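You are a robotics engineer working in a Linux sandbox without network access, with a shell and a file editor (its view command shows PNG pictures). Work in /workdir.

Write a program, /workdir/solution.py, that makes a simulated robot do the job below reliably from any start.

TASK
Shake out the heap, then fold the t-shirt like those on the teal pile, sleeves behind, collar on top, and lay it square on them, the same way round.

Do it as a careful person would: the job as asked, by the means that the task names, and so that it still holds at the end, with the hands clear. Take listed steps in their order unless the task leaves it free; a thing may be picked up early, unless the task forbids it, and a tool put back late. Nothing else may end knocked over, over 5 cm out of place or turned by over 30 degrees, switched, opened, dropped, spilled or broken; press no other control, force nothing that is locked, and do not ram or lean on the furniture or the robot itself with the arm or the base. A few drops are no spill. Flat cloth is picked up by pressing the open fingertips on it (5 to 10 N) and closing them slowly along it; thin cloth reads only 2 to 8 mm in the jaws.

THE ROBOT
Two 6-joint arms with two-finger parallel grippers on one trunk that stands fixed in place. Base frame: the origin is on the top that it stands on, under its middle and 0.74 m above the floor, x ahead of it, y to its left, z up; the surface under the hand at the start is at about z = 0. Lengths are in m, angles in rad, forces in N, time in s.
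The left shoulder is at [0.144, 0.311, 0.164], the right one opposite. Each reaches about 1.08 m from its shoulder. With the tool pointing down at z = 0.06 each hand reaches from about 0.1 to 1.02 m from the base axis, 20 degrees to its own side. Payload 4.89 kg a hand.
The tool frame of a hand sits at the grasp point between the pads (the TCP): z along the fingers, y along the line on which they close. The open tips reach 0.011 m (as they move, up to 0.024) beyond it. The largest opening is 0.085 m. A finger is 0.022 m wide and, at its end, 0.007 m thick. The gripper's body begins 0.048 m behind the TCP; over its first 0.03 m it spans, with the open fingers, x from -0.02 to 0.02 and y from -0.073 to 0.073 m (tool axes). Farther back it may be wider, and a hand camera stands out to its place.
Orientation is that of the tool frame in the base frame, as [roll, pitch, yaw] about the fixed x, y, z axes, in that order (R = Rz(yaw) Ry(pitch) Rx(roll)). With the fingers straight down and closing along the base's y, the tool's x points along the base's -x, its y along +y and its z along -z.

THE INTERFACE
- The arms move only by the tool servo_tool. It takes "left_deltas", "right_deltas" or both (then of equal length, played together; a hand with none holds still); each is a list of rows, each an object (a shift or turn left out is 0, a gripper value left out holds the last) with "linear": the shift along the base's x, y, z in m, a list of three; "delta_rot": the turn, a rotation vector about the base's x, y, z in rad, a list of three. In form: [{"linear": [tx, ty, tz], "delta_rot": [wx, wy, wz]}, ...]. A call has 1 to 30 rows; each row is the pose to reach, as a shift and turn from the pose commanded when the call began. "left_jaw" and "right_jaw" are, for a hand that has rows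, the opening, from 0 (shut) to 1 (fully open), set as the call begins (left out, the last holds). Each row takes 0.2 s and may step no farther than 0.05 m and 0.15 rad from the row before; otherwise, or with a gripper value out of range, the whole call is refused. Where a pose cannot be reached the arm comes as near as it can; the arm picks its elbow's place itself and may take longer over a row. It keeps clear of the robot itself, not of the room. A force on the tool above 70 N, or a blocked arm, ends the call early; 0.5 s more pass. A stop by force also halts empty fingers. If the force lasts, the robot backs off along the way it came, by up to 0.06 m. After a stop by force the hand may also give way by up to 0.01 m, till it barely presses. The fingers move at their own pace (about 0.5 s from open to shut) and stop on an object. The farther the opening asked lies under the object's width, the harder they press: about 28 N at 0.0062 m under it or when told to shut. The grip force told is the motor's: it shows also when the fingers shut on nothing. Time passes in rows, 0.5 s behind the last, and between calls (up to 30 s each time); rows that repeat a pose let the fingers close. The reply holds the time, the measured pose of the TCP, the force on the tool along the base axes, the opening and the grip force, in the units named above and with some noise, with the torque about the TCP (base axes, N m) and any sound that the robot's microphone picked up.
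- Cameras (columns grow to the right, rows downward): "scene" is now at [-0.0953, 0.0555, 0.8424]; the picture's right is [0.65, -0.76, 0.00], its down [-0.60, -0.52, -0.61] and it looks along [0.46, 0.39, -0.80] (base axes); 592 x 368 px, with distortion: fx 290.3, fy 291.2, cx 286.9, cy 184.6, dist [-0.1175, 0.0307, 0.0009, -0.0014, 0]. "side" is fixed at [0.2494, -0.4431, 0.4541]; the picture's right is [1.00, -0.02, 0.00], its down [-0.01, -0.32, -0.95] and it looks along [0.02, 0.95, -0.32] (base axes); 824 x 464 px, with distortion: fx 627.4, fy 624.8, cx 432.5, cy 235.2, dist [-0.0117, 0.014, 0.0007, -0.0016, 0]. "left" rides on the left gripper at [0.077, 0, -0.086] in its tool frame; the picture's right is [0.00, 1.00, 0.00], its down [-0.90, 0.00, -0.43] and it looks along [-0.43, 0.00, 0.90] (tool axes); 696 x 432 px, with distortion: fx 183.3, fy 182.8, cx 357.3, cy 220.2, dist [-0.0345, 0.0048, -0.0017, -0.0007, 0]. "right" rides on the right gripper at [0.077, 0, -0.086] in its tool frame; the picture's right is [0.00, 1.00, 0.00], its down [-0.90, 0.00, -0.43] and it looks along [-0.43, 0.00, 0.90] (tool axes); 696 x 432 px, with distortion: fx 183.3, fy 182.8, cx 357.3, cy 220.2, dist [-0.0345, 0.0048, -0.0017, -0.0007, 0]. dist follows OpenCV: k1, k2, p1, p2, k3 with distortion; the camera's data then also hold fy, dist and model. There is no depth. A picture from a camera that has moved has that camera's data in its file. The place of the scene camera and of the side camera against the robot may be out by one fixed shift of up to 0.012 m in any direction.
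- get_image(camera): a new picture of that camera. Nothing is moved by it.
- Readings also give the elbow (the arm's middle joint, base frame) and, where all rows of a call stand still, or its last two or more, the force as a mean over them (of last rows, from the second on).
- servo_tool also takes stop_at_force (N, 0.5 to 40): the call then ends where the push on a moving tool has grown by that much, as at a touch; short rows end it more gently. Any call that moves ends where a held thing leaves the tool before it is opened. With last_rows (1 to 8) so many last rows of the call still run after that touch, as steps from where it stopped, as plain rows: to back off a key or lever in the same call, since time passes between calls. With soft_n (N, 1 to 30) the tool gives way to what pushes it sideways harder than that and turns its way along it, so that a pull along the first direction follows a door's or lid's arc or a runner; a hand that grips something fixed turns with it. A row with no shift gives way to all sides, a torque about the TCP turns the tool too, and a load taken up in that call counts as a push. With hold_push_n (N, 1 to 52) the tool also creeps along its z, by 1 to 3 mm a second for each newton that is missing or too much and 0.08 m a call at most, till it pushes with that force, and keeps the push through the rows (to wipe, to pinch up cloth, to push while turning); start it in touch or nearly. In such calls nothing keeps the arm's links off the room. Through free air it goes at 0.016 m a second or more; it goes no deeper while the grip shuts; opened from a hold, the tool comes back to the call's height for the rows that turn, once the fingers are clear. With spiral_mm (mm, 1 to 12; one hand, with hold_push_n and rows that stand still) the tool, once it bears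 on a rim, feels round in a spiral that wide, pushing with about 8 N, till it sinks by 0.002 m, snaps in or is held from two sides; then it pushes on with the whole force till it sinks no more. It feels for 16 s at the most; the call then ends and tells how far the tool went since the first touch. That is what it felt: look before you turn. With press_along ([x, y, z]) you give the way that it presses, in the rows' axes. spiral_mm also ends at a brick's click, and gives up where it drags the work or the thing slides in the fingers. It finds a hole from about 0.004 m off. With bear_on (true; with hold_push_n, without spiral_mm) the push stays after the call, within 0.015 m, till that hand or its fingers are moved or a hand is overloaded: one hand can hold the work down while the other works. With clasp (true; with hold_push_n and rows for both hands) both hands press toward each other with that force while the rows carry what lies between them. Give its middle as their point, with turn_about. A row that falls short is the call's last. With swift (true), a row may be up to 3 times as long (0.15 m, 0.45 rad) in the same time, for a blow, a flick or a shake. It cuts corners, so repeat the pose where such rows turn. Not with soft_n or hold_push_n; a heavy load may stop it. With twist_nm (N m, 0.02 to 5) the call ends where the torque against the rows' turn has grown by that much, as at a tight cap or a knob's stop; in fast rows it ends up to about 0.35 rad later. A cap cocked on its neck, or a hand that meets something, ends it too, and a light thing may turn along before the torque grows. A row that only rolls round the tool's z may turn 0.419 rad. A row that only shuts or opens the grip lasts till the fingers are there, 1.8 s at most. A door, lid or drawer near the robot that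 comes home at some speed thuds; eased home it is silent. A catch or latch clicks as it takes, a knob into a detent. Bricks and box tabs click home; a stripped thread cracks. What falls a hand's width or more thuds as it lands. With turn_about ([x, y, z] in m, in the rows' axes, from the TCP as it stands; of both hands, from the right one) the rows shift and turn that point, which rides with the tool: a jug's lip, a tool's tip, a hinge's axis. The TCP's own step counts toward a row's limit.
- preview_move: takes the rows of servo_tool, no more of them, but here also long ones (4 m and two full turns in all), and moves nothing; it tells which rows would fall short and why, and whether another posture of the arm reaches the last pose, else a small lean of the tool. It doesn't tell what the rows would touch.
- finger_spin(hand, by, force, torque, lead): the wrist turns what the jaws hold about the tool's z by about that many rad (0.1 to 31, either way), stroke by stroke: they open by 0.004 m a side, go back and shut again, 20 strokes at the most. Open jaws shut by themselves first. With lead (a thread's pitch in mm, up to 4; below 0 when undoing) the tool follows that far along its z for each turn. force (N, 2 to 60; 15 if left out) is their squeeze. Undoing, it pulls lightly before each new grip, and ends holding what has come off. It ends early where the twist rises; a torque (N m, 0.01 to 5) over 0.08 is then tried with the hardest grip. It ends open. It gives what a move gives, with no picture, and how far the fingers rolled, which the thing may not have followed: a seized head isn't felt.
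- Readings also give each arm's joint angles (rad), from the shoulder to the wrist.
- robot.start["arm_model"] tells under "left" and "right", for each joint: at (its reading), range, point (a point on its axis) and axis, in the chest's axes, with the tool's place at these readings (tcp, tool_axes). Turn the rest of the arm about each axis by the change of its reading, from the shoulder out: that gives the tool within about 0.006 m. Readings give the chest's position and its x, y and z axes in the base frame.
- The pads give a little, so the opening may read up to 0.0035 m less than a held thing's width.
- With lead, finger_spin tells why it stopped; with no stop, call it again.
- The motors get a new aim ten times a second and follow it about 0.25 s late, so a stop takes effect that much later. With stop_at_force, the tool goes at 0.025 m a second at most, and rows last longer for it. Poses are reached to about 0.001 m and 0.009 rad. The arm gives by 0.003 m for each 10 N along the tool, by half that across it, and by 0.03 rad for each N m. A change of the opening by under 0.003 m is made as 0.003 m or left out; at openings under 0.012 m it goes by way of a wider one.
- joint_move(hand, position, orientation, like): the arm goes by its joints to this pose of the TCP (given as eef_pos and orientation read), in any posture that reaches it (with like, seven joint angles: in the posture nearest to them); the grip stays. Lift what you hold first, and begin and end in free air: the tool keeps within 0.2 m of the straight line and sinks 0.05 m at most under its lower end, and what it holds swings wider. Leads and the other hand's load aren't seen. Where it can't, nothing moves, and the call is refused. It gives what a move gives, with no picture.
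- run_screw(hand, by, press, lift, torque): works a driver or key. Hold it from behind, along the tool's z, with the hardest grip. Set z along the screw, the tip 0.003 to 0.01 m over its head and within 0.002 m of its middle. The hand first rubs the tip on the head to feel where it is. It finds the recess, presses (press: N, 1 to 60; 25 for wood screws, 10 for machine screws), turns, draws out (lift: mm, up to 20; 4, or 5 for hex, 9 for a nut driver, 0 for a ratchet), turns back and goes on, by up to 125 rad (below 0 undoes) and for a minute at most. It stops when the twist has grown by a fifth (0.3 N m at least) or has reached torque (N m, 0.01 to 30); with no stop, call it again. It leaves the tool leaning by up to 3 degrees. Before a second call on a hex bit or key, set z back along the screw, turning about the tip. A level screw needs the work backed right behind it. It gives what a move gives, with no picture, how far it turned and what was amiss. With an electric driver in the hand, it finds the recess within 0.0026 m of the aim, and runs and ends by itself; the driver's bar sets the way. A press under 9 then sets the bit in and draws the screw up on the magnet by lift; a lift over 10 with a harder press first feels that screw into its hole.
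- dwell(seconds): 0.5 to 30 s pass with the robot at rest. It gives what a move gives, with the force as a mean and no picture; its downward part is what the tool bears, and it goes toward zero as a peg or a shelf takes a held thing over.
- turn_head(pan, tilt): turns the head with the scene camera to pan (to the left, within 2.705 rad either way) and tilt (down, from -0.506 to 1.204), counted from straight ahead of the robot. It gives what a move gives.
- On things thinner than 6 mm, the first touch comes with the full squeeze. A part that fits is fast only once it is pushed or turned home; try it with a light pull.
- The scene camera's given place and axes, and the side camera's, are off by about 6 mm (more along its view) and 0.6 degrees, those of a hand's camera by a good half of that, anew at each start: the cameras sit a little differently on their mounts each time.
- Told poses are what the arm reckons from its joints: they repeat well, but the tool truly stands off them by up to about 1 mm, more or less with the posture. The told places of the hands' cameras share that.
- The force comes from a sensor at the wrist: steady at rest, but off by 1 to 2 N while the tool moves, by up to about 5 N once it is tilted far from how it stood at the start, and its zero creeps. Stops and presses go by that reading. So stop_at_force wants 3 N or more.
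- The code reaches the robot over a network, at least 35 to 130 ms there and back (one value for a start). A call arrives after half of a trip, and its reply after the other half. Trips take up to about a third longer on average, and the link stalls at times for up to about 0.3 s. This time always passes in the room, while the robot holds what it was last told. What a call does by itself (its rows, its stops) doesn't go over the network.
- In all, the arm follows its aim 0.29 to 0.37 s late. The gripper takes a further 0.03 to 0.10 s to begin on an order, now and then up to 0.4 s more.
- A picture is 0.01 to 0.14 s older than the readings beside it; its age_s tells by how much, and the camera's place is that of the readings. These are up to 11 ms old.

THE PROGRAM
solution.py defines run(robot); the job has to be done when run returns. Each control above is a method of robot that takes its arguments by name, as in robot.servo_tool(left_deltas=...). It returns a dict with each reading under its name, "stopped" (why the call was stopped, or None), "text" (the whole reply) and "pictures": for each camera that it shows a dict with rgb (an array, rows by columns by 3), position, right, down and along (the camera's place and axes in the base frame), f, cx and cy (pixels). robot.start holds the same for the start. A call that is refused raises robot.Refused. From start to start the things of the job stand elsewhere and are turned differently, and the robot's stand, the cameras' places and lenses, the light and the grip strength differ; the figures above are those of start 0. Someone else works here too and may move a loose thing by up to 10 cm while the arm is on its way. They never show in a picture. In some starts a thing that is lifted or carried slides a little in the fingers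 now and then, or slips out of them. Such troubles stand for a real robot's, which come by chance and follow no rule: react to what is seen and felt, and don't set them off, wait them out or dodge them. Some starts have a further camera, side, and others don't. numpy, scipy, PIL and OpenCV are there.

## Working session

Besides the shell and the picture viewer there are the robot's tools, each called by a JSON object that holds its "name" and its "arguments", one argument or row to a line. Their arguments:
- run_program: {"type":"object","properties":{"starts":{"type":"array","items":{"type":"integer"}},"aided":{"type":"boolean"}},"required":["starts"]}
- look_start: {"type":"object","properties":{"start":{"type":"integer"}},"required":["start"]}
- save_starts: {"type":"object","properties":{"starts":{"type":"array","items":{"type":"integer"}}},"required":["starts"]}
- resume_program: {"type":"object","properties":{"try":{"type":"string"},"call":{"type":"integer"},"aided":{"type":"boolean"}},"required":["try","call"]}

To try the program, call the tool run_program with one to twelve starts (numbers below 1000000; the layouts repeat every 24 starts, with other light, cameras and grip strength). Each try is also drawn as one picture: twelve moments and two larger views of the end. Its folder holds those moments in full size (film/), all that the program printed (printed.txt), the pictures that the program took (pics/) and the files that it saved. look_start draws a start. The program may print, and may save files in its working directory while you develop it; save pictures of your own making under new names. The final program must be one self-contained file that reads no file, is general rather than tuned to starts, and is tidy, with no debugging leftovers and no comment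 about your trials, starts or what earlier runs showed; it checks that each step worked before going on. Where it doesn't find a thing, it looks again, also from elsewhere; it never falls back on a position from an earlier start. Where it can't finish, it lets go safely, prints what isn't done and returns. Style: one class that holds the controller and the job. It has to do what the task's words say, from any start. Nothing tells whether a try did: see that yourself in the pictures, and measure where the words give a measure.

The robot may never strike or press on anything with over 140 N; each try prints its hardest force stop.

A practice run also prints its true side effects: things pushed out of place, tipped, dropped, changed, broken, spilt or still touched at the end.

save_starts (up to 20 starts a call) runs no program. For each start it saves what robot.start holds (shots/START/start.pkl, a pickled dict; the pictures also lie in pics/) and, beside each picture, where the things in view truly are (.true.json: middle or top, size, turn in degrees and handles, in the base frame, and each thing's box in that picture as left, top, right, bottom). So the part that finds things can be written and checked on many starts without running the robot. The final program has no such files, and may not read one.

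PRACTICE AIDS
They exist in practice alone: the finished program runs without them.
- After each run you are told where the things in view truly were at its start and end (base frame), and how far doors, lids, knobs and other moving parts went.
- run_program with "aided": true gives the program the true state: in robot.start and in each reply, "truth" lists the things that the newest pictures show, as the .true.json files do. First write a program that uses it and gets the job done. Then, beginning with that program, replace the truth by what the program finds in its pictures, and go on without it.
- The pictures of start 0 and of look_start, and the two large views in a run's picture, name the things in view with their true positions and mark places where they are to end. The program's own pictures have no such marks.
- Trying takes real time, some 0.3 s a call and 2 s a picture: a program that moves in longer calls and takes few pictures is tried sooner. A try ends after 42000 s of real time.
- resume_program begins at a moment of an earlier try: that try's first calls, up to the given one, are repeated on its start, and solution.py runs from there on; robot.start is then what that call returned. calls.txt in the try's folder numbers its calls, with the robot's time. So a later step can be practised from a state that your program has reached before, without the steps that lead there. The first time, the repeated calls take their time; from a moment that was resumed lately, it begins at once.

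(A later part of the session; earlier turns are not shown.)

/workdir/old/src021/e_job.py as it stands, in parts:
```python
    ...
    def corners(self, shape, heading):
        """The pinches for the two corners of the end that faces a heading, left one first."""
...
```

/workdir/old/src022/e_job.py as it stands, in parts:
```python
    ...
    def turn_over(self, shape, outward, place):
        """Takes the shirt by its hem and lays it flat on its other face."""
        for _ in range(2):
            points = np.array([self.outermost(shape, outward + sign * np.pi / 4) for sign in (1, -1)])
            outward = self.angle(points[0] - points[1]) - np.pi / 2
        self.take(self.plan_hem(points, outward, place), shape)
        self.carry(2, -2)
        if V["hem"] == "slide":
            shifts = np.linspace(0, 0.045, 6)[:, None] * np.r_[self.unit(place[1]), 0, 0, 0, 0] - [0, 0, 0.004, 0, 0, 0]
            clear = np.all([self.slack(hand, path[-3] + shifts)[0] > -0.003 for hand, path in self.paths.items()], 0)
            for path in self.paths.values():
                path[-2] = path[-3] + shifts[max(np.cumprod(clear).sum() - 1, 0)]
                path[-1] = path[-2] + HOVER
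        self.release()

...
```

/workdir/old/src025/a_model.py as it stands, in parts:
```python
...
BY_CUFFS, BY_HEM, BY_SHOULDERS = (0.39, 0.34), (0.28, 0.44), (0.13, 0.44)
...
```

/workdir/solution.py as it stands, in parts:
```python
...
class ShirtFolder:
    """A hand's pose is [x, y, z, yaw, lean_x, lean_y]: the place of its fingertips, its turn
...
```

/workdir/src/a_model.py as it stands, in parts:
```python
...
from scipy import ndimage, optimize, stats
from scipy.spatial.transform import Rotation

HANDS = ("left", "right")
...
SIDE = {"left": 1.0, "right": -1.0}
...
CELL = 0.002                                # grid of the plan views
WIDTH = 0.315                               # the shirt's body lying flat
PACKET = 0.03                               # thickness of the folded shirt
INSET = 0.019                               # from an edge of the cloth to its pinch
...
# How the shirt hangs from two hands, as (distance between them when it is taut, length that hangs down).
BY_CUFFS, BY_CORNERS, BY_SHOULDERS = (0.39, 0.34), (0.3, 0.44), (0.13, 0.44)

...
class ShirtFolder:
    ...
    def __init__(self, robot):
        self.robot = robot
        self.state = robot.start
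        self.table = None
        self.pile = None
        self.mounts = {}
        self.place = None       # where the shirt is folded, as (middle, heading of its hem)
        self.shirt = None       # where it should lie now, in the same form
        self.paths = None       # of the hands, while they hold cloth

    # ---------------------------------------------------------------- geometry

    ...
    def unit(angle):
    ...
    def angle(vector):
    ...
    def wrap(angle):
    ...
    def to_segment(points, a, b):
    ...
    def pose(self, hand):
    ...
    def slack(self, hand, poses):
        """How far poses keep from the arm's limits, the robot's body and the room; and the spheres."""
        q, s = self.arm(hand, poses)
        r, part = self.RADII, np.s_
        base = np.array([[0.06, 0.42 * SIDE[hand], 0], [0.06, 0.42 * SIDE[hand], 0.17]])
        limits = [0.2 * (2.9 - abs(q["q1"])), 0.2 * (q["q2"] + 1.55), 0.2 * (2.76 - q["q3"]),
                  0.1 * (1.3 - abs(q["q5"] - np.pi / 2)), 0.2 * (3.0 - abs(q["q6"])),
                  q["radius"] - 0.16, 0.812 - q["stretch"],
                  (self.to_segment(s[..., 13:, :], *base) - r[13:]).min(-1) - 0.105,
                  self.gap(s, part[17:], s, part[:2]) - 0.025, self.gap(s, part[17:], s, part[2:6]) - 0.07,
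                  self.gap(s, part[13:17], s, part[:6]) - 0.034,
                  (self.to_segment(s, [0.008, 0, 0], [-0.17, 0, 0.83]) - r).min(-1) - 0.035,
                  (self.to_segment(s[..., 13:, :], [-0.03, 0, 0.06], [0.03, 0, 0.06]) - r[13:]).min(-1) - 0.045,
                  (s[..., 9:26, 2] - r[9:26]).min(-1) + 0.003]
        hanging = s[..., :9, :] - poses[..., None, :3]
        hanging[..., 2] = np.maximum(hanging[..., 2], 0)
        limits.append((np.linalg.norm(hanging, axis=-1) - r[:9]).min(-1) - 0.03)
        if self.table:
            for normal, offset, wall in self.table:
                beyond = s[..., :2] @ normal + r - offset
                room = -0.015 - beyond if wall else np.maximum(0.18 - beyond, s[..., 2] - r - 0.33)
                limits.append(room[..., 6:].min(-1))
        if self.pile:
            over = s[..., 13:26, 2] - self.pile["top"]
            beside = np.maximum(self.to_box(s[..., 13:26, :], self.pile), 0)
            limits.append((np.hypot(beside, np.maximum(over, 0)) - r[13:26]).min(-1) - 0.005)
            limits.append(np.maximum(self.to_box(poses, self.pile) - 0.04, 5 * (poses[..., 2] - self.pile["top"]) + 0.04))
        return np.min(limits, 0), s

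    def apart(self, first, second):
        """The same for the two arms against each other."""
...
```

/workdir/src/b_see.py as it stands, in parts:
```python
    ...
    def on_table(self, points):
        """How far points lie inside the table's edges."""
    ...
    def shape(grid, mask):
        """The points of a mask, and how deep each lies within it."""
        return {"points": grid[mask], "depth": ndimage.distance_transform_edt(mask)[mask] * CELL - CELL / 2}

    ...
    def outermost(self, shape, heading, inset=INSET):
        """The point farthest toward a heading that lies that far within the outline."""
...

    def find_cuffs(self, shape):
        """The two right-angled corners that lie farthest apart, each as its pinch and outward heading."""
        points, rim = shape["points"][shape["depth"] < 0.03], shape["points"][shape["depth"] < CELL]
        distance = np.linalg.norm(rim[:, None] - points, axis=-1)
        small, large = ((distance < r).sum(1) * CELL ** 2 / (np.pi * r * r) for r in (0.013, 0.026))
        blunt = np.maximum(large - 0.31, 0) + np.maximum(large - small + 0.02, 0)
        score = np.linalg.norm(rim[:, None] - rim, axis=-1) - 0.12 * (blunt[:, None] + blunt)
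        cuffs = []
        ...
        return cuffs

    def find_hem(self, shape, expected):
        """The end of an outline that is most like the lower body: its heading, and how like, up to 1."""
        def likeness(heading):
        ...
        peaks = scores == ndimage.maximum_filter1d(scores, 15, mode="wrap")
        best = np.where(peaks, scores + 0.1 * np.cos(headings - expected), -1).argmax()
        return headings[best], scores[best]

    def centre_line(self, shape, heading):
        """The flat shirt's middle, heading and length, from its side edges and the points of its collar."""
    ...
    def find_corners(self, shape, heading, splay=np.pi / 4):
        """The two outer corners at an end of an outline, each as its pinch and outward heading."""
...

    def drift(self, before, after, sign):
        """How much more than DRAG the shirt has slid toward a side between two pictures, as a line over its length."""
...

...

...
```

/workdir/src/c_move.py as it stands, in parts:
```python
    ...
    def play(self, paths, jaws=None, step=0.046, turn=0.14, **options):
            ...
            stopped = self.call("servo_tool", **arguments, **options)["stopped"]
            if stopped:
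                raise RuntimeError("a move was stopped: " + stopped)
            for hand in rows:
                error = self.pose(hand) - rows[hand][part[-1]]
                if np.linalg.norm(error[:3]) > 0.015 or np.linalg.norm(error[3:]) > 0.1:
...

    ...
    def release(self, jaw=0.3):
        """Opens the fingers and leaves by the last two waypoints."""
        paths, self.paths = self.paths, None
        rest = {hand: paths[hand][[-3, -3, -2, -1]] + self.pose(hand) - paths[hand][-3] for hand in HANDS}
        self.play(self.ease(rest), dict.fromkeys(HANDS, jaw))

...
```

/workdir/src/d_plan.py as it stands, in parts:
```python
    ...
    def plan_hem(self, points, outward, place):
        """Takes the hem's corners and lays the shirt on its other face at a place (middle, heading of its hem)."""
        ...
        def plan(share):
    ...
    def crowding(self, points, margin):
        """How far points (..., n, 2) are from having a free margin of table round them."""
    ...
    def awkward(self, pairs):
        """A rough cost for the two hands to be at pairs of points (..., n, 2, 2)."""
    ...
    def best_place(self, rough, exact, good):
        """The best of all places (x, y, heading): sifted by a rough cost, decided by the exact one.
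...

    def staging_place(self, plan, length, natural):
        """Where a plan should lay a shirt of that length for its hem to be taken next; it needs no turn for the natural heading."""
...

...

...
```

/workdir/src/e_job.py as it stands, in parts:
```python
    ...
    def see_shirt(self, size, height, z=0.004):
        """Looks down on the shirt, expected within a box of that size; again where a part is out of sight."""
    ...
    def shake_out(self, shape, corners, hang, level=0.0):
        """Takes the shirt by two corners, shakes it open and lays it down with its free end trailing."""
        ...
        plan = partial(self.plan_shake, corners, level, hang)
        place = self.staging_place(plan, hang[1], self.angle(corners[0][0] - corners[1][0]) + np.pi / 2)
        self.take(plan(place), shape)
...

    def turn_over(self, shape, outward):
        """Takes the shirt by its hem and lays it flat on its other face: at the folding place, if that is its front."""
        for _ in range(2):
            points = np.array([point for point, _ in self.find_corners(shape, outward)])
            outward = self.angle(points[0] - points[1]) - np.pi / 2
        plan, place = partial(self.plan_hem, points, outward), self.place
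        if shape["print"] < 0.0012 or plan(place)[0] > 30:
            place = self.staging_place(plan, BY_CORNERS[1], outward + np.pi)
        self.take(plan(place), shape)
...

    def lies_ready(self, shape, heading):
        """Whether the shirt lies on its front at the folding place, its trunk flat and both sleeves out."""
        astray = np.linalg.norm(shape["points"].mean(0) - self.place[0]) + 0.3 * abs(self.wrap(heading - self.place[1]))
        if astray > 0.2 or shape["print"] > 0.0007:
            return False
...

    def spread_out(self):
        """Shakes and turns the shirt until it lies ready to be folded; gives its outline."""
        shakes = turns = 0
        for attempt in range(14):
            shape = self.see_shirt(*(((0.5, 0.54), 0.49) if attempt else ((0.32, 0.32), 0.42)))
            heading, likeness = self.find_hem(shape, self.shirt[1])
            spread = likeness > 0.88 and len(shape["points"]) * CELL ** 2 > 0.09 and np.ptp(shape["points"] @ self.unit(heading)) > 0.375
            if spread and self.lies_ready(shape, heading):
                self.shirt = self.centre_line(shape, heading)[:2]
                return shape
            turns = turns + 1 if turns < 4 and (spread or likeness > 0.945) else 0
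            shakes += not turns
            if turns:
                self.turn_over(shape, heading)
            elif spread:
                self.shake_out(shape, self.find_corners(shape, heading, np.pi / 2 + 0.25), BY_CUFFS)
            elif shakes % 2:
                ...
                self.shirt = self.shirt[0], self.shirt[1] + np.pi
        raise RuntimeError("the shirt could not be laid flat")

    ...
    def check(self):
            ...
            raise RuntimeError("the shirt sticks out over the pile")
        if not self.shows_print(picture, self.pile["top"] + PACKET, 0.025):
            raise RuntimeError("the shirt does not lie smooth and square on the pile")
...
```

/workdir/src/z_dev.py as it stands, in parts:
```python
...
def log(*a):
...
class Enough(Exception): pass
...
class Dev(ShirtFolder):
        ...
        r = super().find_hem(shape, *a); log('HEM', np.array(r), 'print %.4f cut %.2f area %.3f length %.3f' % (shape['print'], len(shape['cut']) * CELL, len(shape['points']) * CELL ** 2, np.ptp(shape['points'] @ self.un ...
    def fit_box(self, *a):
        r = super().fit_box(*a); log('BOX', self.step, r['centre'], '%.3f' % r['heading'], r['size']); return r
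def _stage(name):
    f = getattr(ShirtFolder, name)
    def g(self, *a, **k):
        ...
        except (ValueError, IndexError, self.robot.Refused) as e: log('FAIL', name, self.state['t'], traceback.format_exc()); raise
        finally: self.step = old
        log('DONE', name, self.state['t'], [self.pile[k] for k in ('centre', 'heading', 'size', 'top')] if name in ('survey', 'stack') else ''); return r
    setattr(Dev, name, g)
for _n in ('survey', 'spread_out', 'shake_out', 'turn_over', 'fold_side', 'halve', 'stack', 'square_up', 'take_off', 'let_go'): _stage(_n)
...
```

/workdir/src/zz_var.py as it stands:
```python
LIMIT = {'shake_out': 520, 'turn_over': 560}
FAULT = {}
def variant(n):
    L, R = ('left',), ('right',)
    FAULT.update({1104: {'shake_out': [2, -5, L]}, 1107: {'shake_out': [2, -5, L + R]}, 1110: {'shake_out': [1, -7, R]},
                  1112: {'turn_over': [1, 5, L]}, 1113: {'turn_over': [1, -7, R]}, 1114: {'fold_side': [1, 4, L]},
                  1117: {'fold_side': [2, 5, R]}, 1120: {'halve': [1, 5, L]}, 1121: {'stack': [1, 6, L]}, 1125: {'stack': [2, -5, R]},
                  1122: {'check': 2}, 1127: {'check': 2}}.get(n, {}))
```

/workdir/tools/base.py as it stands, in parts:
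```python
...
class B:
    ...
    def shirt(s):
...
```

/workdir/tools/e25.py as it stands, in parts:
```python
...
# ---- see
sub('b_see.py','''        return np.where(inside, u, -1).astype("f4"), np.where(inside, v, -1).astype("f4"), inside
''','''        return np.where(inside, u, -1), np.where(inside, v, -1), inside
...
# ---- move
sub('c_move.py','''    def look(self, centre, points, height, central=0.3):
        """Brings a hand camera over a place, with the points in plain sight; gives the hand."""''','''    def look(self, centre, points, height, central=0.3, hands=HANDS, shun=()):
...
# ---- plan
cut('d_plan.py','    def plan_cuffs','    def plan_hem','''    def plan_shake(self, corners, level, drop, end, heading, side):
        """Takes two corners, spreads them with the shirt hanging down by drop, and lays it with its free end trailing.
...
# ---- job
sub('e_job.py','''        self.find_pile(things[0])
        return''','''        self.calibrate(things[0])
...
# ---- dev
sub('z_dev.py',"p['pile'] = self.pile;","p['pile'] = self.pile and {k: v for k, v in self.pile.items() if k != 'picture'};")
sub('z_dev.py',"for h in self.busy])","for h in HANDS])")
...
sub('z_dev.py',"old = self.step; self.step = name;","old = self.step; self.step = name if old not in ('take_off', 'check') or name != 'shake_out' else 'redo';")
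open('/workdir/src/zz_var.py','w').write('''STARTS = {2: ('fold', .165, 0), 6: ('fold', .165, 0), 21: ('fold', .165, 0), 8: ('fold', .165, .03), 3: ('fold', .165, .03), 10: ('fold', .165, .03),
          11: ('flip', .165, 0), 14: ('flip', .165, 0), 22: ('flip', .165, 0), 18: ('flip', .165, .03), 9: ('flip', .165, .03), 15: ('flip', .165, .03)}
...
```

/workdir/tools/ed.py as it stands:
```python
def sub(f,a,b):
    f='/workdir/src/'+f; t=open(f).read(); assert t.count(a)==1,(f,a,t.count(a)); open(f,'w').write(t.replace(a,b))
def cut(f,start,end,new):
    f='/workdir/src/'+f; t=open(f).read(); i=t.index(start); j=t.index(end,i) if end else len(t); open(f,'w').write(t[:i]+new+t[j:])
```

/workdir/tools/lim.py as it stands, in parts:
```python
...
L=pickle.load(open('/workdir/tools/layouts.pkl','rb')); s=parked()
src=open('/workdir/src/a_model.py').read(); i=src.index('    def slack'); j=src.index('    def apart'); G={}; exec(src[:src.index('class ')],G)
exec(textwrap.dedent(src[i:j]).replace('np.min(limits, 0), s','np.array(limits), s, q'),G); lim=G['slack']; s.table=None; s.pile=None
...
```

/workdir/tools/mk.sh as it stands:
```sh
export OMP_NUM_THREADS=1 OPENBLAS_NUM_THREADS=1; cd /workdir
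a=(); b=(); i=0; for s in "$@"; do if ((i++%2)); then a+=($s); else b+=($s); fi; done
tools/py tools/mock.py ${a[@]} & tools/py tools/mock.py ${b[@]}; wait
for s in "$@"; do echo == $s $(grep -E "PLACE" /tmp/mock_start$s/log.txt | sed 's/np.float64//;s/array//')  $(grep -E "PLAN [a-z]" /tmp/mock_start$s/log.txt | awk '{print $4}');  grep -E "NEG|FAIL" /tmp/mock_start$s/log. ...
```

```bash
cd /workdir && cat > tools/e1.py <<'E'
from ed import *
sub('a_model.py','''from scipy.spatial.transform''','''from scipy.spatial.distance import cdist
from scipy.spatial.transform''')
sub('a_model.py','''PACKET = 0.03 ''','''PRINTED = 0.0007                            # area of print that tells the shirt's front from its back
PACKET = 0.03 ''')
sub('a_model.py','''                  (self.to_segment(s[..., 13:, :], *base) - r[13:]).min(-1) - 0.105,
''','''                  *((self.to_segment(s[..., 13:, :], [0.06, y, 0], [0.06, y, 0.17]) - r[13:]).min(-1) - 0.105 for y in (0.42, -0.42)),
''')
sub('a_model.py','''        base = np.array([[0.06, 0.42 * SIDE[hand], 0], [0.06, 0.42 * SIDE[hand], 0.17]])
''','')
sub('a_model.py','room = -0.015 - beyond if wall','room = -2 * (0.028 + beyond) if wall')
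cut('b_see.py','    def find_cuffs','    def find_hem','''    def find_grips(self, shape):
        """Two corners to shake the shirt by, each as its pinch and outward heading, and how it will hang from them.

        In a heap they are the right-angled corners that lie farthest apart. Once it has opened, one of them
        should lie away from where it was last held, and the ends of a straight edge like the hem come first."""
        points, rim = shape["points"][shape["depth"] < 0.05], shape["points"][shape["depth"] < CELL]
        rim = rim[self.crowding(rim, 0.012) == 0]
        distance, span = cdist(rim, points), cdist(rim, rim)
        small, large, wide = ((distance < r).sum(1) * CELL ** 2 / (np.pi * r * r) for r in (0.013, 0.026, 0.05))
        blunt = np.maximum(large - 0.31, 0) + np.maximum(large - small + 0.02, 0)
        score, hems = span - 0.12 * (blunt[:, None] + blunt), np.zeros(span.shape, bool)
        if shape["area"] > 0.045 and self.held:
            free = np.minimum(self.to_segment(rim, *self.held), 0.2)
            tips = (wide < 0.35) & (large <= np.where(span < 0.04, large, 1).min(1))
            for i, j in np.argwhere(tips[:, None] & tips & (span > 0.7 * WIDTH) & (span < 1.05 * WIDTH)):
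                hems[i, j] = cdist(np.linspace(rim[i], rim[j], 12), rim).min(1).max() < 0.02
            score += 1.5 * np.maximum(free[:, None], free) + 0.35 * hems
        pair = np.unravel_index(score.argmax(), score.shape)
        headings = [self.angle(rim[k] - points[distance[k] < 0.026].mean(0)) for k in pair]
        return [(rim[k] - 0.024 * self.unit(a), a) for k, a in zip(pair, headings)], BY_HEM if hems[pair] else BY_CUFFS

''')
sub('b_see.py','scores + 0.1 * np.cos(headings - expected), -1)','scores + 0.03 * np.maximum(np.cos(headings - expected), 0), -1)')
sub('b_see.py','''        """The points of a mask, and how deep each lies within it."""
        return {"points": grid[mask], "depth": ndimage.distance_transform_edt(mask)[mask] * CELL - CELL / 2}''','''        """The points of a mask, how deep each lies within it, and its area."""
        return {"points": grid[mask], "depth": (ndimage.distance_transform_edt(mask)[mask] - 0.5) * CELL, "area": mask.sum() * CELL ** 2}''')
sub('a_model.py','BY_CUFFS, BY_CORNERS, BY_SHOULDERS = (0.39, 0.34), (0.3, 0.44), (0.13, 0.44)','BY_CUFFS, BY_HEM, BY_SHOULDERS = (0.39, 0.34), (0.27, 0.44), (0.11, 0.44)')
sub('a_model.py','''        self.paths = None       # of the hands, while they hold cloth
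''','''        self.paths = None       # of the hands, while they hold cloth
        self.held = []          # where they last let go of it
''')
sub('c_move.py','''        paths, self.paths = self.paths, None
        rest = {hand: paths''','''        paths, self.paths, self.held = self.paths, None, [self.pose(hand)[:2] for hand in HANDS]
        rest = {hand: paths''')
sub('c_move.py','''            if stopped:
                raise''','''            if stopped:
                if "outside" in stopped and self.table:
                    self.table = [(normal, offset - 0.01 * wall, wall) for normal, offset, wall in self.table]
                raise''')
cut('d_plan.py','    def staging_place',None,'''    def staging_place(self, plan, near, far, natural, then):
        """Where a plan should lay the shirt for its hem to be taken next and turned over to the heading then.

        The hem and the other end lie near and far from the middle; the natural heading needs no turn."""
        body = self.rim([(near, 0), (near, 0.16), (0, 0.16)])
        top = self.rim([(0.08 - far, 0.2), (-far, 0.22), (-far, 0)])
        pairs = np.array([(near - 0.03, 0.14), (-far - 0.01, 0.21), (near + 0.02, 0.21)])[:, None] * [[1, 1], [1, -1]]

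        def rough(centres, headings):
            axes = self.axes(headings)
            return (300 * self.crowding(centres + body @ axes, 0.04).max(-1) + 40 * self.crowding(centres + top @ axes, 0.02).max(-1)
                    + 200 * np.maximum(0.01 - self.on_table(centres + top @ axes), 0).max(-1)
                    + 0.5 * self.awkward(centres[:, None] + pairs @ axes[:, None]) + 8 * ((centres[:, 0] - self.place[0]) ** 2).sum(-1)
                    + 1.5 * self.wrap(headings + np.pi - then) ** 2 + 4 * np.maximum(abs(self.wrap(headings - natural)) - 1.3, 0) ** 2)

        def exact(centre, heading):
            return plan((centre, heading))[0] + self.plan_hem(centre + pairs[0] @ self.axes(heading), heading, (self.place[0], then))[0]
        return self.best_place(rough, exact, 4)
''')
sub('e_job.py','''        place = self.staging_place(plan, hang[1], self.angle(corners[0][0] - corners[1][0]) + np.pi / 2)''',
'''        place = self.staging_place(plan, hang[1] / 2, hang[1] / 2 - 0.03, self.angle(corners[0][0] - corners[1][0]) + np.pi / 2, self.place[1])''')
sub('e_job.py','''        plan, place = partial(self.plan_hem, points, outward), self.place
        if shape["print"] < 0.0012 or plan(place)[0] > 30:
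            place = self.staging_place(plan, BY_CORNERS[1], outward + np.pi)''','''        plan, place, front = partial(self.plan_hem, points, outward), self.place, shape["print"] > PRINTED
        if not front or plan(place)[0] > 20:
            place = self.staging_place(plan, 0.21, 0.24, outward + np.pi, self.place[1] + np.pi * front)''')
sub('e_job.py','if astray > 0.2 or shape["print"] > 0.0007:','if astray > 0.2 or shape["print"] > PRINTED or shape["area"] < 0.11:')
cut('e_job.py','        shakes = turns = 0','        raise RuntimeError("the shirt could not be laid flat")','''        turns = 0
        for attempt in range(14):
            shape = self.see_shirt(*(((0.5, 0.54), 0.49) if self.held else ((0.32, 0.32), 0.42)))
            heading, likeness = self.find_hem(shape, self.shirt[1])
            hem = likeness > (0.905 if shape["area"] > 0.105 else 0.945)
            if hem and self.lies_ready(shape, heading):
                self.shirt = self.centre_line(shape, heading)[:2]
                return shape
            turns = turns + 1 if hem and turns < 4 else 0
            if turns:
                self.turn_over(shape, heading)
            else:
                self.shake_out(shape, *self.find_grips(shape))
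''')
sub('e_job.py','for attempt in range(14):','for _ in range(14):')
sub('e_job.py','self.pile["top"] + PACKET, 0.025):','self.pile["top"] + PACKET, 0.035):')
E
tools/py tools/e1.py; grep -n "BY_CORNERS\|find_cuffs\|splay" src/*.py
```

```text
src/b_see.py:351:    def find_corners(self, shape, heading, splay=np.pi / 4):
src/b_see.py:353:        return [(self.outermost(shape, heading + a), heading + a) for a in (splay, -splay)]
```

```bash
cd /workdir && cat > tools/e1.py <<'E'
from ed import *
cut('b_see.py','    def find_corners','    def drift','')
sub('e_job.py','np.array([point for point, _ in self.find_corners(shape, outward)])','np.array([self.outermost(shape, outward + sign * np.pi / 4) for sign in (1, -1)])')
E
tools/py tools/e1.py; grep -E "==|NEG|FAIL" /tmp/mock_before.txt | cut -c1-150; (bash tools/mk.sh $(seq 0 23) > /tmp/mock_after.txt 2>&1; for i in $(seq 0 23); do echo $i $(grep STAGE /tmp/mock_start$i/log.txt | head -1); done > /tmp/stage_after.txt)
```

```text
< truncated: earlier output is in /tmp/bash_jobs.1000/d657d8fe450f/stdout >
 2.5 1.7 0.3 0.2 2.8 5.1
NEG right [ 0.03   0.028  0.027  0.026  0.021  0.001 -0.019] [-0.066 -0.217  0.03   3.386 -0.437 -0.109]
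NEG right [-0.009 -0.009 -0.009] [-0.066 -0.217  0.032  3.386 -0.437 -0.109]
== 8 PLACE [0.36 0.08] -1.31 cpu 31 3.1 1.2 0.2 0.0 3.0 3.9
NEG right [ 0.029  0.027  0.026  0.025  0.018 -0.002 -0.022] [ 0.006 -0.185  0.03   3.08  -0.449  0.028]
NEG right [-0.012 -0.012 -0.012] [ 0.006 -0.185  0.032  3.08  -0.449  0.028]
== 9 PLACE [ 0.32 -0.2 ] 2.75 cpu 60 1.1 2.8 6.6 0.7 4.4 3.1
NEG left [ 0.044  0.044  0.044  0.04   0.02   0.    -0.02 ] [ 0.442  0.131  0.03  -3.142 -0.     0.   ]
NEG left [-0.01 -0.01 -0.01] [ 0.442  0.131  0.032 -3.142 -0.     0.   ]
== 10 PLACE [0.4 0.06] -1.05 cpu 9 1.5 0.4 0.1 0.2 1.4 3.6
NEG right [ 0.024  0.023  0.022  0.02   0.019 -0.001 -0.021] [ 0.027 -0.186  0.03   3.04  -0.448  0.046]
NEG right [-0.011 -0.011 -0.011] [ 0.027 -0.186  0.032  3.04  -0.448  0.046]
== 11 PLACE [0.42 0.02] -1.18 cpu 8 1.9 0.5 0.1 0.0 1.4 4.0
NEG right [ 0.032  0.031  0.029  0.028  0.021  0.001 -0.019] [ 0.057 -0.18   0.03   3.209  0.449  0.03 ]
NEG right [-0.009 -0.009 -0.009] [ 0.057 -0.18   0.032  3.209  0.449  0.03 ]
== 12 PLACE [0.4 0.1] 1.05 cpu 13 0.4 0.2 0.3 0.1 1.4 4.4
NEG right [ 0.03   0.03   0.029  0.027  0.017 -0.003 -0.023] [ 0.047 -0.197  0.029  3.384  0.437  0.108]
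NEG right [-0.013 -0.013 -0.013] [ 0.047 -0.197  0.031  3.384  0.437  0.108]
== 13 PLACE [ 0.32 -0.15] 2.62 cpu 52 1.3 1.9 3.4 0.4 2.7 2.9
NEG right [ 0.07   0.066  0.062  0.044  0.024  0.004 -0.016] [ 0.48   0.175  0.031 -0.058  0.     0.   ]
== 14 PLACE [0.36 0.08] -1.31 cpu 30 2.6 1.0 0.2 0.0 2.9 5.3
NEG right [ 0.025  0.023  0.022  0.02   0.018 -0.002 -0.022] [-0.047 -0.195  0.03   3.035 -0.149  0.016]
NEG right [-0.012 -0.012 -0.012] [-0.047 -0.195  0.032  3.035 -0.149  0.016]
== 15 PLACE [ 0.5 -0.3] -1.57 cpu 65 1.0 1.4 0.4 0.3 6.4 3.0
NEG left [ 0.069  0.065  0.061  0.042  0.022  0.002 -0.018] [ 0.321  0.104  0.03  -1.983 -0.     0.   ]
NEG left [-0.008 -0.008 -0.008] [ 0.321  0.104  0.032 -1.983 -0.     0.   ]
== 16 PLACE [ 0.3 -0.16] 2.62 cpu 58 1.5 2.2 3.8 0.5 3.6 3.6
NEG right [ 0.069  0.065  0.058  0.038  0.018 -0.002 -0.022] [ 0.432  0.158  0.03  -0.238 -0.    -0.   ]
NEG right [-0.012 -0.012 -0.012] [ 0.432  0.158  0.032 -0.238 -0.    -0.   ]
== 17 PLACE [0.4 0. ] -1.05 cpu 25 1.0 0.2 0.1 0.1 1.4 4.9
NEG right [ 0.009  0.008  0.006  0.005  0.003  0.001 -0.019] [ 0.041 -0.208  0.03   3.103 -0.45   0.017]
NEG right [-0.009 -0.009 -0.009] [ 0.041 -0.208  0.032  3.103 -0.45   0.017]
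== 18 PLACE [0.36 0.02] -1.31 cpu 28 2.0 0.6 0.1 0.8 1.6 3.7
NEG right [ 0.031  0.029  0.028  0.026  0.018 -0.002 -0.022] [-0.013 -0.181  0.03   3.015 -0.298  0.038]
NEG right [-0.012 -0.012 -0.012] [-0.013 -0.181  0.032  3.015 -0.298  0.038]
== 19 PLACE [0.36 0.08] -1.31 cpu 30 2.7 0.9 0.3 0.0 3.1 5.2
NEG right [ 0.032  0.03   0.029  0.027  0.018 -0.002 -0.022] [-0.061 -0.179  0.03   0.    -0.15  -0.   ]
NEG right [-0.012 -0.012 -0.012] [-0.061 -0.179  0.032  0.    -0.15  -0.   ]
== 20 PLACE [0.4 0.04] -1.18 cpu 8 1.9 0.5 0.1 0.3 1.4 2.8
NEG right [ 0.029  0.028  0.026  0.025  0.02  -0.    -0.02 ] [ 0.061 -0.153  0.03   2.736 -0.138  0.059]
NEG right [-0.01 -0.01 -0.01] [ 0.061 -0.153  0.032  2.736 -0.138  0.059]
== 21 PLACE [ 0.31 -0.16] 2.75 cpu 68 1.7 1.9 6.2 0.3 3.9 3.7
NEG right [ 0.069  0.065  0.059  0.039  0.019 -0.001 -0.021] [ 0.411  0.165  0.03  -0.097  0.     0.   ]
NEG right [-0.011 -0.011 -0.011] [ 0.411  0.165  0.032 -0.097  0.     0.   ]
== 22 PLACE [ 0.34 -0.16] 2.62 cpu 50 1.7 2.1 3.7 0.2 3.1 2.6
NEG right [ 0.069  0.065  0.061  0.041  0.021  0.001 -0.019] [ 0.46   0.166  0.03  -0.278 -0.    -0.   ]
NEG right [-0.009 -0.009 -0.009] [ 0.46   0.166  0.032 -0.278 -0.    -0.   ]
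== 23 PLACE [ 0.35 -0.25] -1.26 cpu 73 2.6 2.0 0.4 2.2 6.0 4.6
NEG left [ 0.069  0.065  0.059  0.039  0.019 -0.001 -0.021] [ 0.423  0.123  0.03  -2.911  0.     0.   ]
NEG left [-0.011 -0.011 -0.011] [ 0.423  0.123  0.032 -2.911  0.     0.   ]
Still running in the background as job /tmp/bash_jobs.1000/d657d8fe450f (pid 9446).
```

```bash
cd /workdir && paste -d'|' <(grep "==" /tmp/mock_before.txt | sed 's/PLACE//;s/== //') <(grep "==" /tmp/mock_after.txt| sed 's/.*PLACE//') | column -t -s'|'; paste -d'|' /tmp/stage_before.txt /tmp/stage_after.txt | column -t -s'|'; grep -E "^[0-9]+ t" /tmp/mock_after.txt | sed "s/('brush', 'work'): -0.0[0-9]*//" | grep -v "{}"
```

```text
9 t 162.3 cpu 91 released 6 {('spread_out', 'free'): -0.003, }
13 t 156.9 cpu 75 released 6 {('survey', 'free'): -0.024, }bash: column: command not found
bash: column: command not found
```

```bash
cd /workdir && paste -d'|' <(grep "==" /tmp/mock_before.txt | sed 's/PLACE//;s/== //') <(grep "==" /tmp/mock_after.txt| sed 's/.*PLACE//') | awk -F'|' '{printf "%-65s %s\n",$1,$2}'; diff <(cut -d' ' -f1-6 /tmp/stage_before.txt | sed 's/cpu.*//') <(cut -d' ' -f1-6 /tmp/stage_after.txt| sed 's/cpu.*//'); grep -B2 -m2 NEG /tmp/mock_start13/log.txt | cut -c1-250;  grep -E "^13 t" /tmp/mock_before.txt
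```

```text
0  [0.34 0.08] -1.18 cpu 27 2.2 1.1 0.1 0.3 2.0 6.1                [0.34 0.08] -1.31 cpu 35 2.2 1.2 0.2 0.0 3.0 6.2
1  [0.34 0.08] -1.18 cpu 27 3.0 1.1 0.1 0.3 2.1 4.3                [0.34 0.08] -1.18 cpu 33 2.7 1.1 0.1 0.3 2.0 4.3
2  [0.4 0.02] -0.92 cpu 26 0.9 0.2 0.1 0.1 1.4 4.7                 [0.36 0.02] -0.92 cpu 37 0.5 0.1 0.1 0.3 1.4 4.7
3  [ 0.32 -0.14] 2.66 cpu 59 0.8 1.7 3.6 0.3 2.7 2.9               [ 0.31 -0.14] 2.66 cpu 78 0.8 1.7 3.6 0.4 3.0 3.0
4  [ 0.4 -0.02] -1.18 cpu 24 3.5 0.5 0.1 0.1 1.4 4.3               [0.4 0.02] 1.18 cpu 49 2.9 0.4 0.1 0.1 1.4 8.3
5  [ 0.5 -0.28] -1.57 cpu 69 0.8 1.2 0.5 0.3 5.7 4.3               [ 0.5 -0.28] -1.57 cpu 74 0.8 1.2 0.5 0.3 5.7 4.3
6  [0.38 0.06] 1.18 cpu 28 1.9 0.6 0.5 0.4 1.4 4.9                 [0.34 0.08] -1.31 cpu 31 3.0 1.5 0.2 0.0 3.1 4.8
7  [0.32 0.07] -1.26 cpu 75 2.5 1.7 0.3 0.2 2.8 5.1                [0.31 0.06] -1.35 cpu 77 2.5 1.7 0.5 0.1 3.0 5.1
8  [0.36 0.08] -1.31 cpu 31 3.1 1.2 0.2 0.0 3.0 3.9                [0.34 0.12] 1.18 cpu 32 2.7 0.6 1.7 0.2 1.9 4.0
9  [ 0.32 -0.2 ] 2.75 cpu 60 1.1 2.8 6.6 0.7 4.4 3.1               [ 0.34 -0.22] -1.32 cpu 73 3.0 1.8 0.5 2.7 5.9 6.2
10  [0.4 0.06] -1.05 cpu 9 1.5 0.4 0.1 0.2 1.4 3.6                 [0.4 0.06] -1.05 cpu 10 1.5 0.4 0.1 0.2 1.4 3.6
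11  [0.42 0.02] -1.18 cpu 8 1.9 0.5 0.1 0.0 1.4 4.0                [0.4 0.04] -1.05 cpu 7 2.0 0.4 0.1 0.2 1.4 3.9
12  [0.4 0.1] 1.05 cpu 13 0.4 0.2 0.3 0.1 1.4 4.4                  [0.4 0.1] 1.05 cpu 20 0.4 0.2 0.3 0.1 1.4 4.4
13  [ 0.32 -0.15] 2.62 cpu 52 1.3 1.9 3.4 0.4 2.7 2.9              [ 0.33 -0.16] 2.62 cpu 63 1.6 2.0 3.8 0.3 3.4 2.8
14  [0.36 0.08] -1.31 cpu 30 2.6 1.0 0.2 0.0 2.9 5.3               [0.34 0.08] 1.05 cpu 31 2.3 0.4 1.0 0.1 1.5 5.4
15  [ 0.5 -0.3] -1.57 cpu 65 1.0 1.4 0.4 0.3 6.4 3.0               [ 0.5 -0.3] -1.57 cpu 70 0.9 1.3 0.4 0.3 6.4 3.2
16  [ 0.3 -0.16] 2.62 cpu 58 1.5 2.2 3.8 0.5 3.6 3.6               [ 0.3 -0.16] 2.62 cpu 64 1.5 2.3 3.8 0.5 4.1 3.9
17  [0.4 0. ] -1.05 cpu 25 1.0 0.2 0.1 0.1 1.4 4.9                 [ 0.4 -0.04] -1.18 cpu 29 1.3 0.0 0.1 0.1 1.4 5.0
18  [0.36 0.02] -1.31 cpu 28 2.0 0.6 0.1 0.8 1.6 3.7               [0.34 0.06] -1.31 cpu 32 2.0 0.9 0.1 0.1 2.6 3.8
19  [0.36 0.08] -1.31 cpu 30 2.7 0.9 0.3 0.0 3.1 5.2               [0.34 0.02] -1.48 cpu 37 2.4 0.9 0.6 0.2 2.1 5.2
20  [0.4 0.04] -1.18 cpu 8 1.9 0.5 0.1 0.3 1.4 2.8                 [ 0.42 -0.02] -1.18 cpu 8 1.3 0.4 0.3 0.0 1.4 2.8
21  [ 0.31 -0.16] 2.75 cpu 68 1.7 1.9 6.2 0.3 3.9 3.7              [ 0.31 -0.16] 2.75 cpu 67 1.7 2.0 9.5 0.3 4.3 3.9
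22  [ 0.34 -0.16] 2.62 cpu 50 1.7 2.1 3.7 0.2 3.1 2.6              [ 0.32 -0.15] 2.62 cpu 61 1.7 2.2 3.3 0.4 3.4 3.8
23  [ 0.35 -0.25] -1.26 cpu 73 2.6 2.0 0.4 2.2 6.0 4.6             [ 0.35 -0.25] -1.26 cpu 68 2.0 2.2 0.4 2.3 6.1 4.9
2,3c2,3
< 1 STAGE [0.38 0.12] 2.36 
< 2 STAGE [0.4 0.02] 2.23 
---
> 1 STAGE [0.36 0.08] 2.09 
> 2 STAGE [0.38 0.02] 2.49 
5c5
< 4 STAGE [ 0.4 -0.02] 2.49
---
> 4 STAGE [0.4 0. ] -2.23
7c7
< 6 STAGE [0.38 0.06] -1.57 
---
> 6 STAGE [0.38 0.02] 2.49 
9,10c9,10
< 8 STAGE [0.38 0.02] 2.49 
< 9 STAGE [ 0.32 -0.24] 0.39
---
> 8 STAGE [0.34 0.12] -1.57 
> 9 STAGE [ 0.22 -0.24] 1.05
12c12
< 11 STAGE [0.4 0.06] 2.36 
---
> 11 STAGE [0.4 0.04] 2.36 
15c15
< 14 STAGE [0.36 0.08] 2.23 
---
> 14 STAGE [ 0.38 -0.02] -2.23
18c18
< 17 STAGE [0.4 0. ] 2.36
---
> 17 STAGE [0.4 0.02] 2.09 
20,21c20,21
< 19 STAGE [0.36 0.08] 2.09 
< 20 STAGE [0.4 0.1] 2.23 
---
> 19 STAGE [0.3 0.06] 2.09 
> 20 STAGE [0.36 0.1 ] 2.36
24c24
< 23 STAGE [ 0.22 -0.24] 1.05
---
> 23 STAGE [ 0.22 -0.24] 0.92
TRUE {'left': array([  6.394, -10.774,   4.79 ,   0.418,   7.91 ,   2.314]), 'right': array([ 6.395,  0.111, -2.581,  3.483,  2.593, -2.141])} [0.41  0.179] 3.082836928356029
STEP survey 0.0 ()
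NEG right [-0.024  0.007  0.039  0.072  0.107  0.13 ] [ 0.325 -0.377  0.424 -0.    -0.002  0.001]
--
    servo_tool 9 t 149.1 real 0 L [ 0.42  0.45  0.4  -0.   -0.   -0.  ] [0.6, -2.9, 0.0] 0.085 R [ 0.48   0.175  0.186 -0.058 -0.    -0.   ] [-0.6, 2.9, 0.0] 0.085 
    servo_tool 3 t 150.3 real 0 L [ 0.42  0.45  0.4  -0.   -0.   -0.  ] [0.6, -2.9, 0.0] 0.085 R [ 0.48   0.175  0.059 -0.058  0.     0.   ] [-0.6, 2.9, 0.0] 0.085 
NEG right [ 0.07   0.066  0.062  0.044  0.024  0.004 -0.016] [ 0.48   0.175  0.031 -0.058  0.     0.   ]
13 t 158.1 cpu 63 released 6 {('brush', 'work'): -0.016}
```

```bash
cd /workdir && cat > tools/e1.py <<'E'
from ed import *
sub('z_dev.py','''    def fit_box(self, *a):''','''    def find_grips(self, shape):
        c, hang = super().find_grips(shape); f = FAULT.pop('grips', None); a = self.angle(c[0][0] - c[1][0])
        if f == 'blunt': c = [(self.outermost(shape, a + k), a + k) for k in (1.57, -1.57)]
        if f == 'half': c = [c[0], (self.outermost(shape, a + 2.0), a + 2.0)]
        if f == 'in': c = [c[0], (c[1][0] + 0.04 * self.unit(a), c[1][1])]
        if f == 'swap': self.shirt = self.shirt[0], self.shirt[1] + np.pi
        log('GRIPS', f, hang); return c, hang
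    def turn_over(self, shape, outward):
        if FAULT.pop('blind', None): shape = dict(shape, print=0)
        return ShirtFolder.turn_over(self, shape, outward)
    def fit_box(self, *a):''')
sub('z_dev.py','f = getattr(ShirtFolder, name)','f = getattr(Dev, name)')
sub('z_dev.py','''        finally: self.step = old
''','''        finally: self.step = old
        if name == 'spread_out' and FAULT.get('stop') and not FAULT.get('check'): raise Enough('spread')
''')
open('/workdir/src/zz_var.py','w').write('''LIMIT = {'shake_out': 480, 'turn_over': 520}
FAULT = {}
def variant(n):
    L, R = ('left',), ('right',)
    FAULT.update({1128: {'grips': 'blunt'}, 1131: {'grips': 'in'}, 1133: {'shake_out': [2, -5, R]}, 1134: {'grips': 'half'},
                  1136: {'turn_over': [1, 5, L]}, 1137: {'turn_over': [1, -7, R]}, 1138: {'grips': 'swap'}, 1141: {'grips': 'swap'},
                  1144: {'grips': 'half'}, 1145: {'shake_out': [1, -7, L]}, 1146: {'check': 2}, 1151: {'blind': 1}}.get(n, {}))
    if FAULT: FAULT['stop'] = 1
''')
E
tools/py tools/e1.py && cat src/*.py > solution.py && bash tools/mk.sh 10 | cut -c1-150 && cp -r src old/src040
```

```text
10 t 154.3 cpu 20 released 6 {('brush', 'work'): -0.02}
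== 10 PLACE [0.4 0.06] -1.05 cpu 9 1.5 0.4 0.1 0.2 1.4 3.6
NEG right [ 0.024  0.023  0.022  0.02   0.019  0.    -0.02 ] [ 0.027 -0.186  0.03   3.041 -0.448  0.045]
NEG right [-0.01 -0.01 -0.01] [ 0.027 -0.186  0.032  3.041 -0.448  0.045]
```

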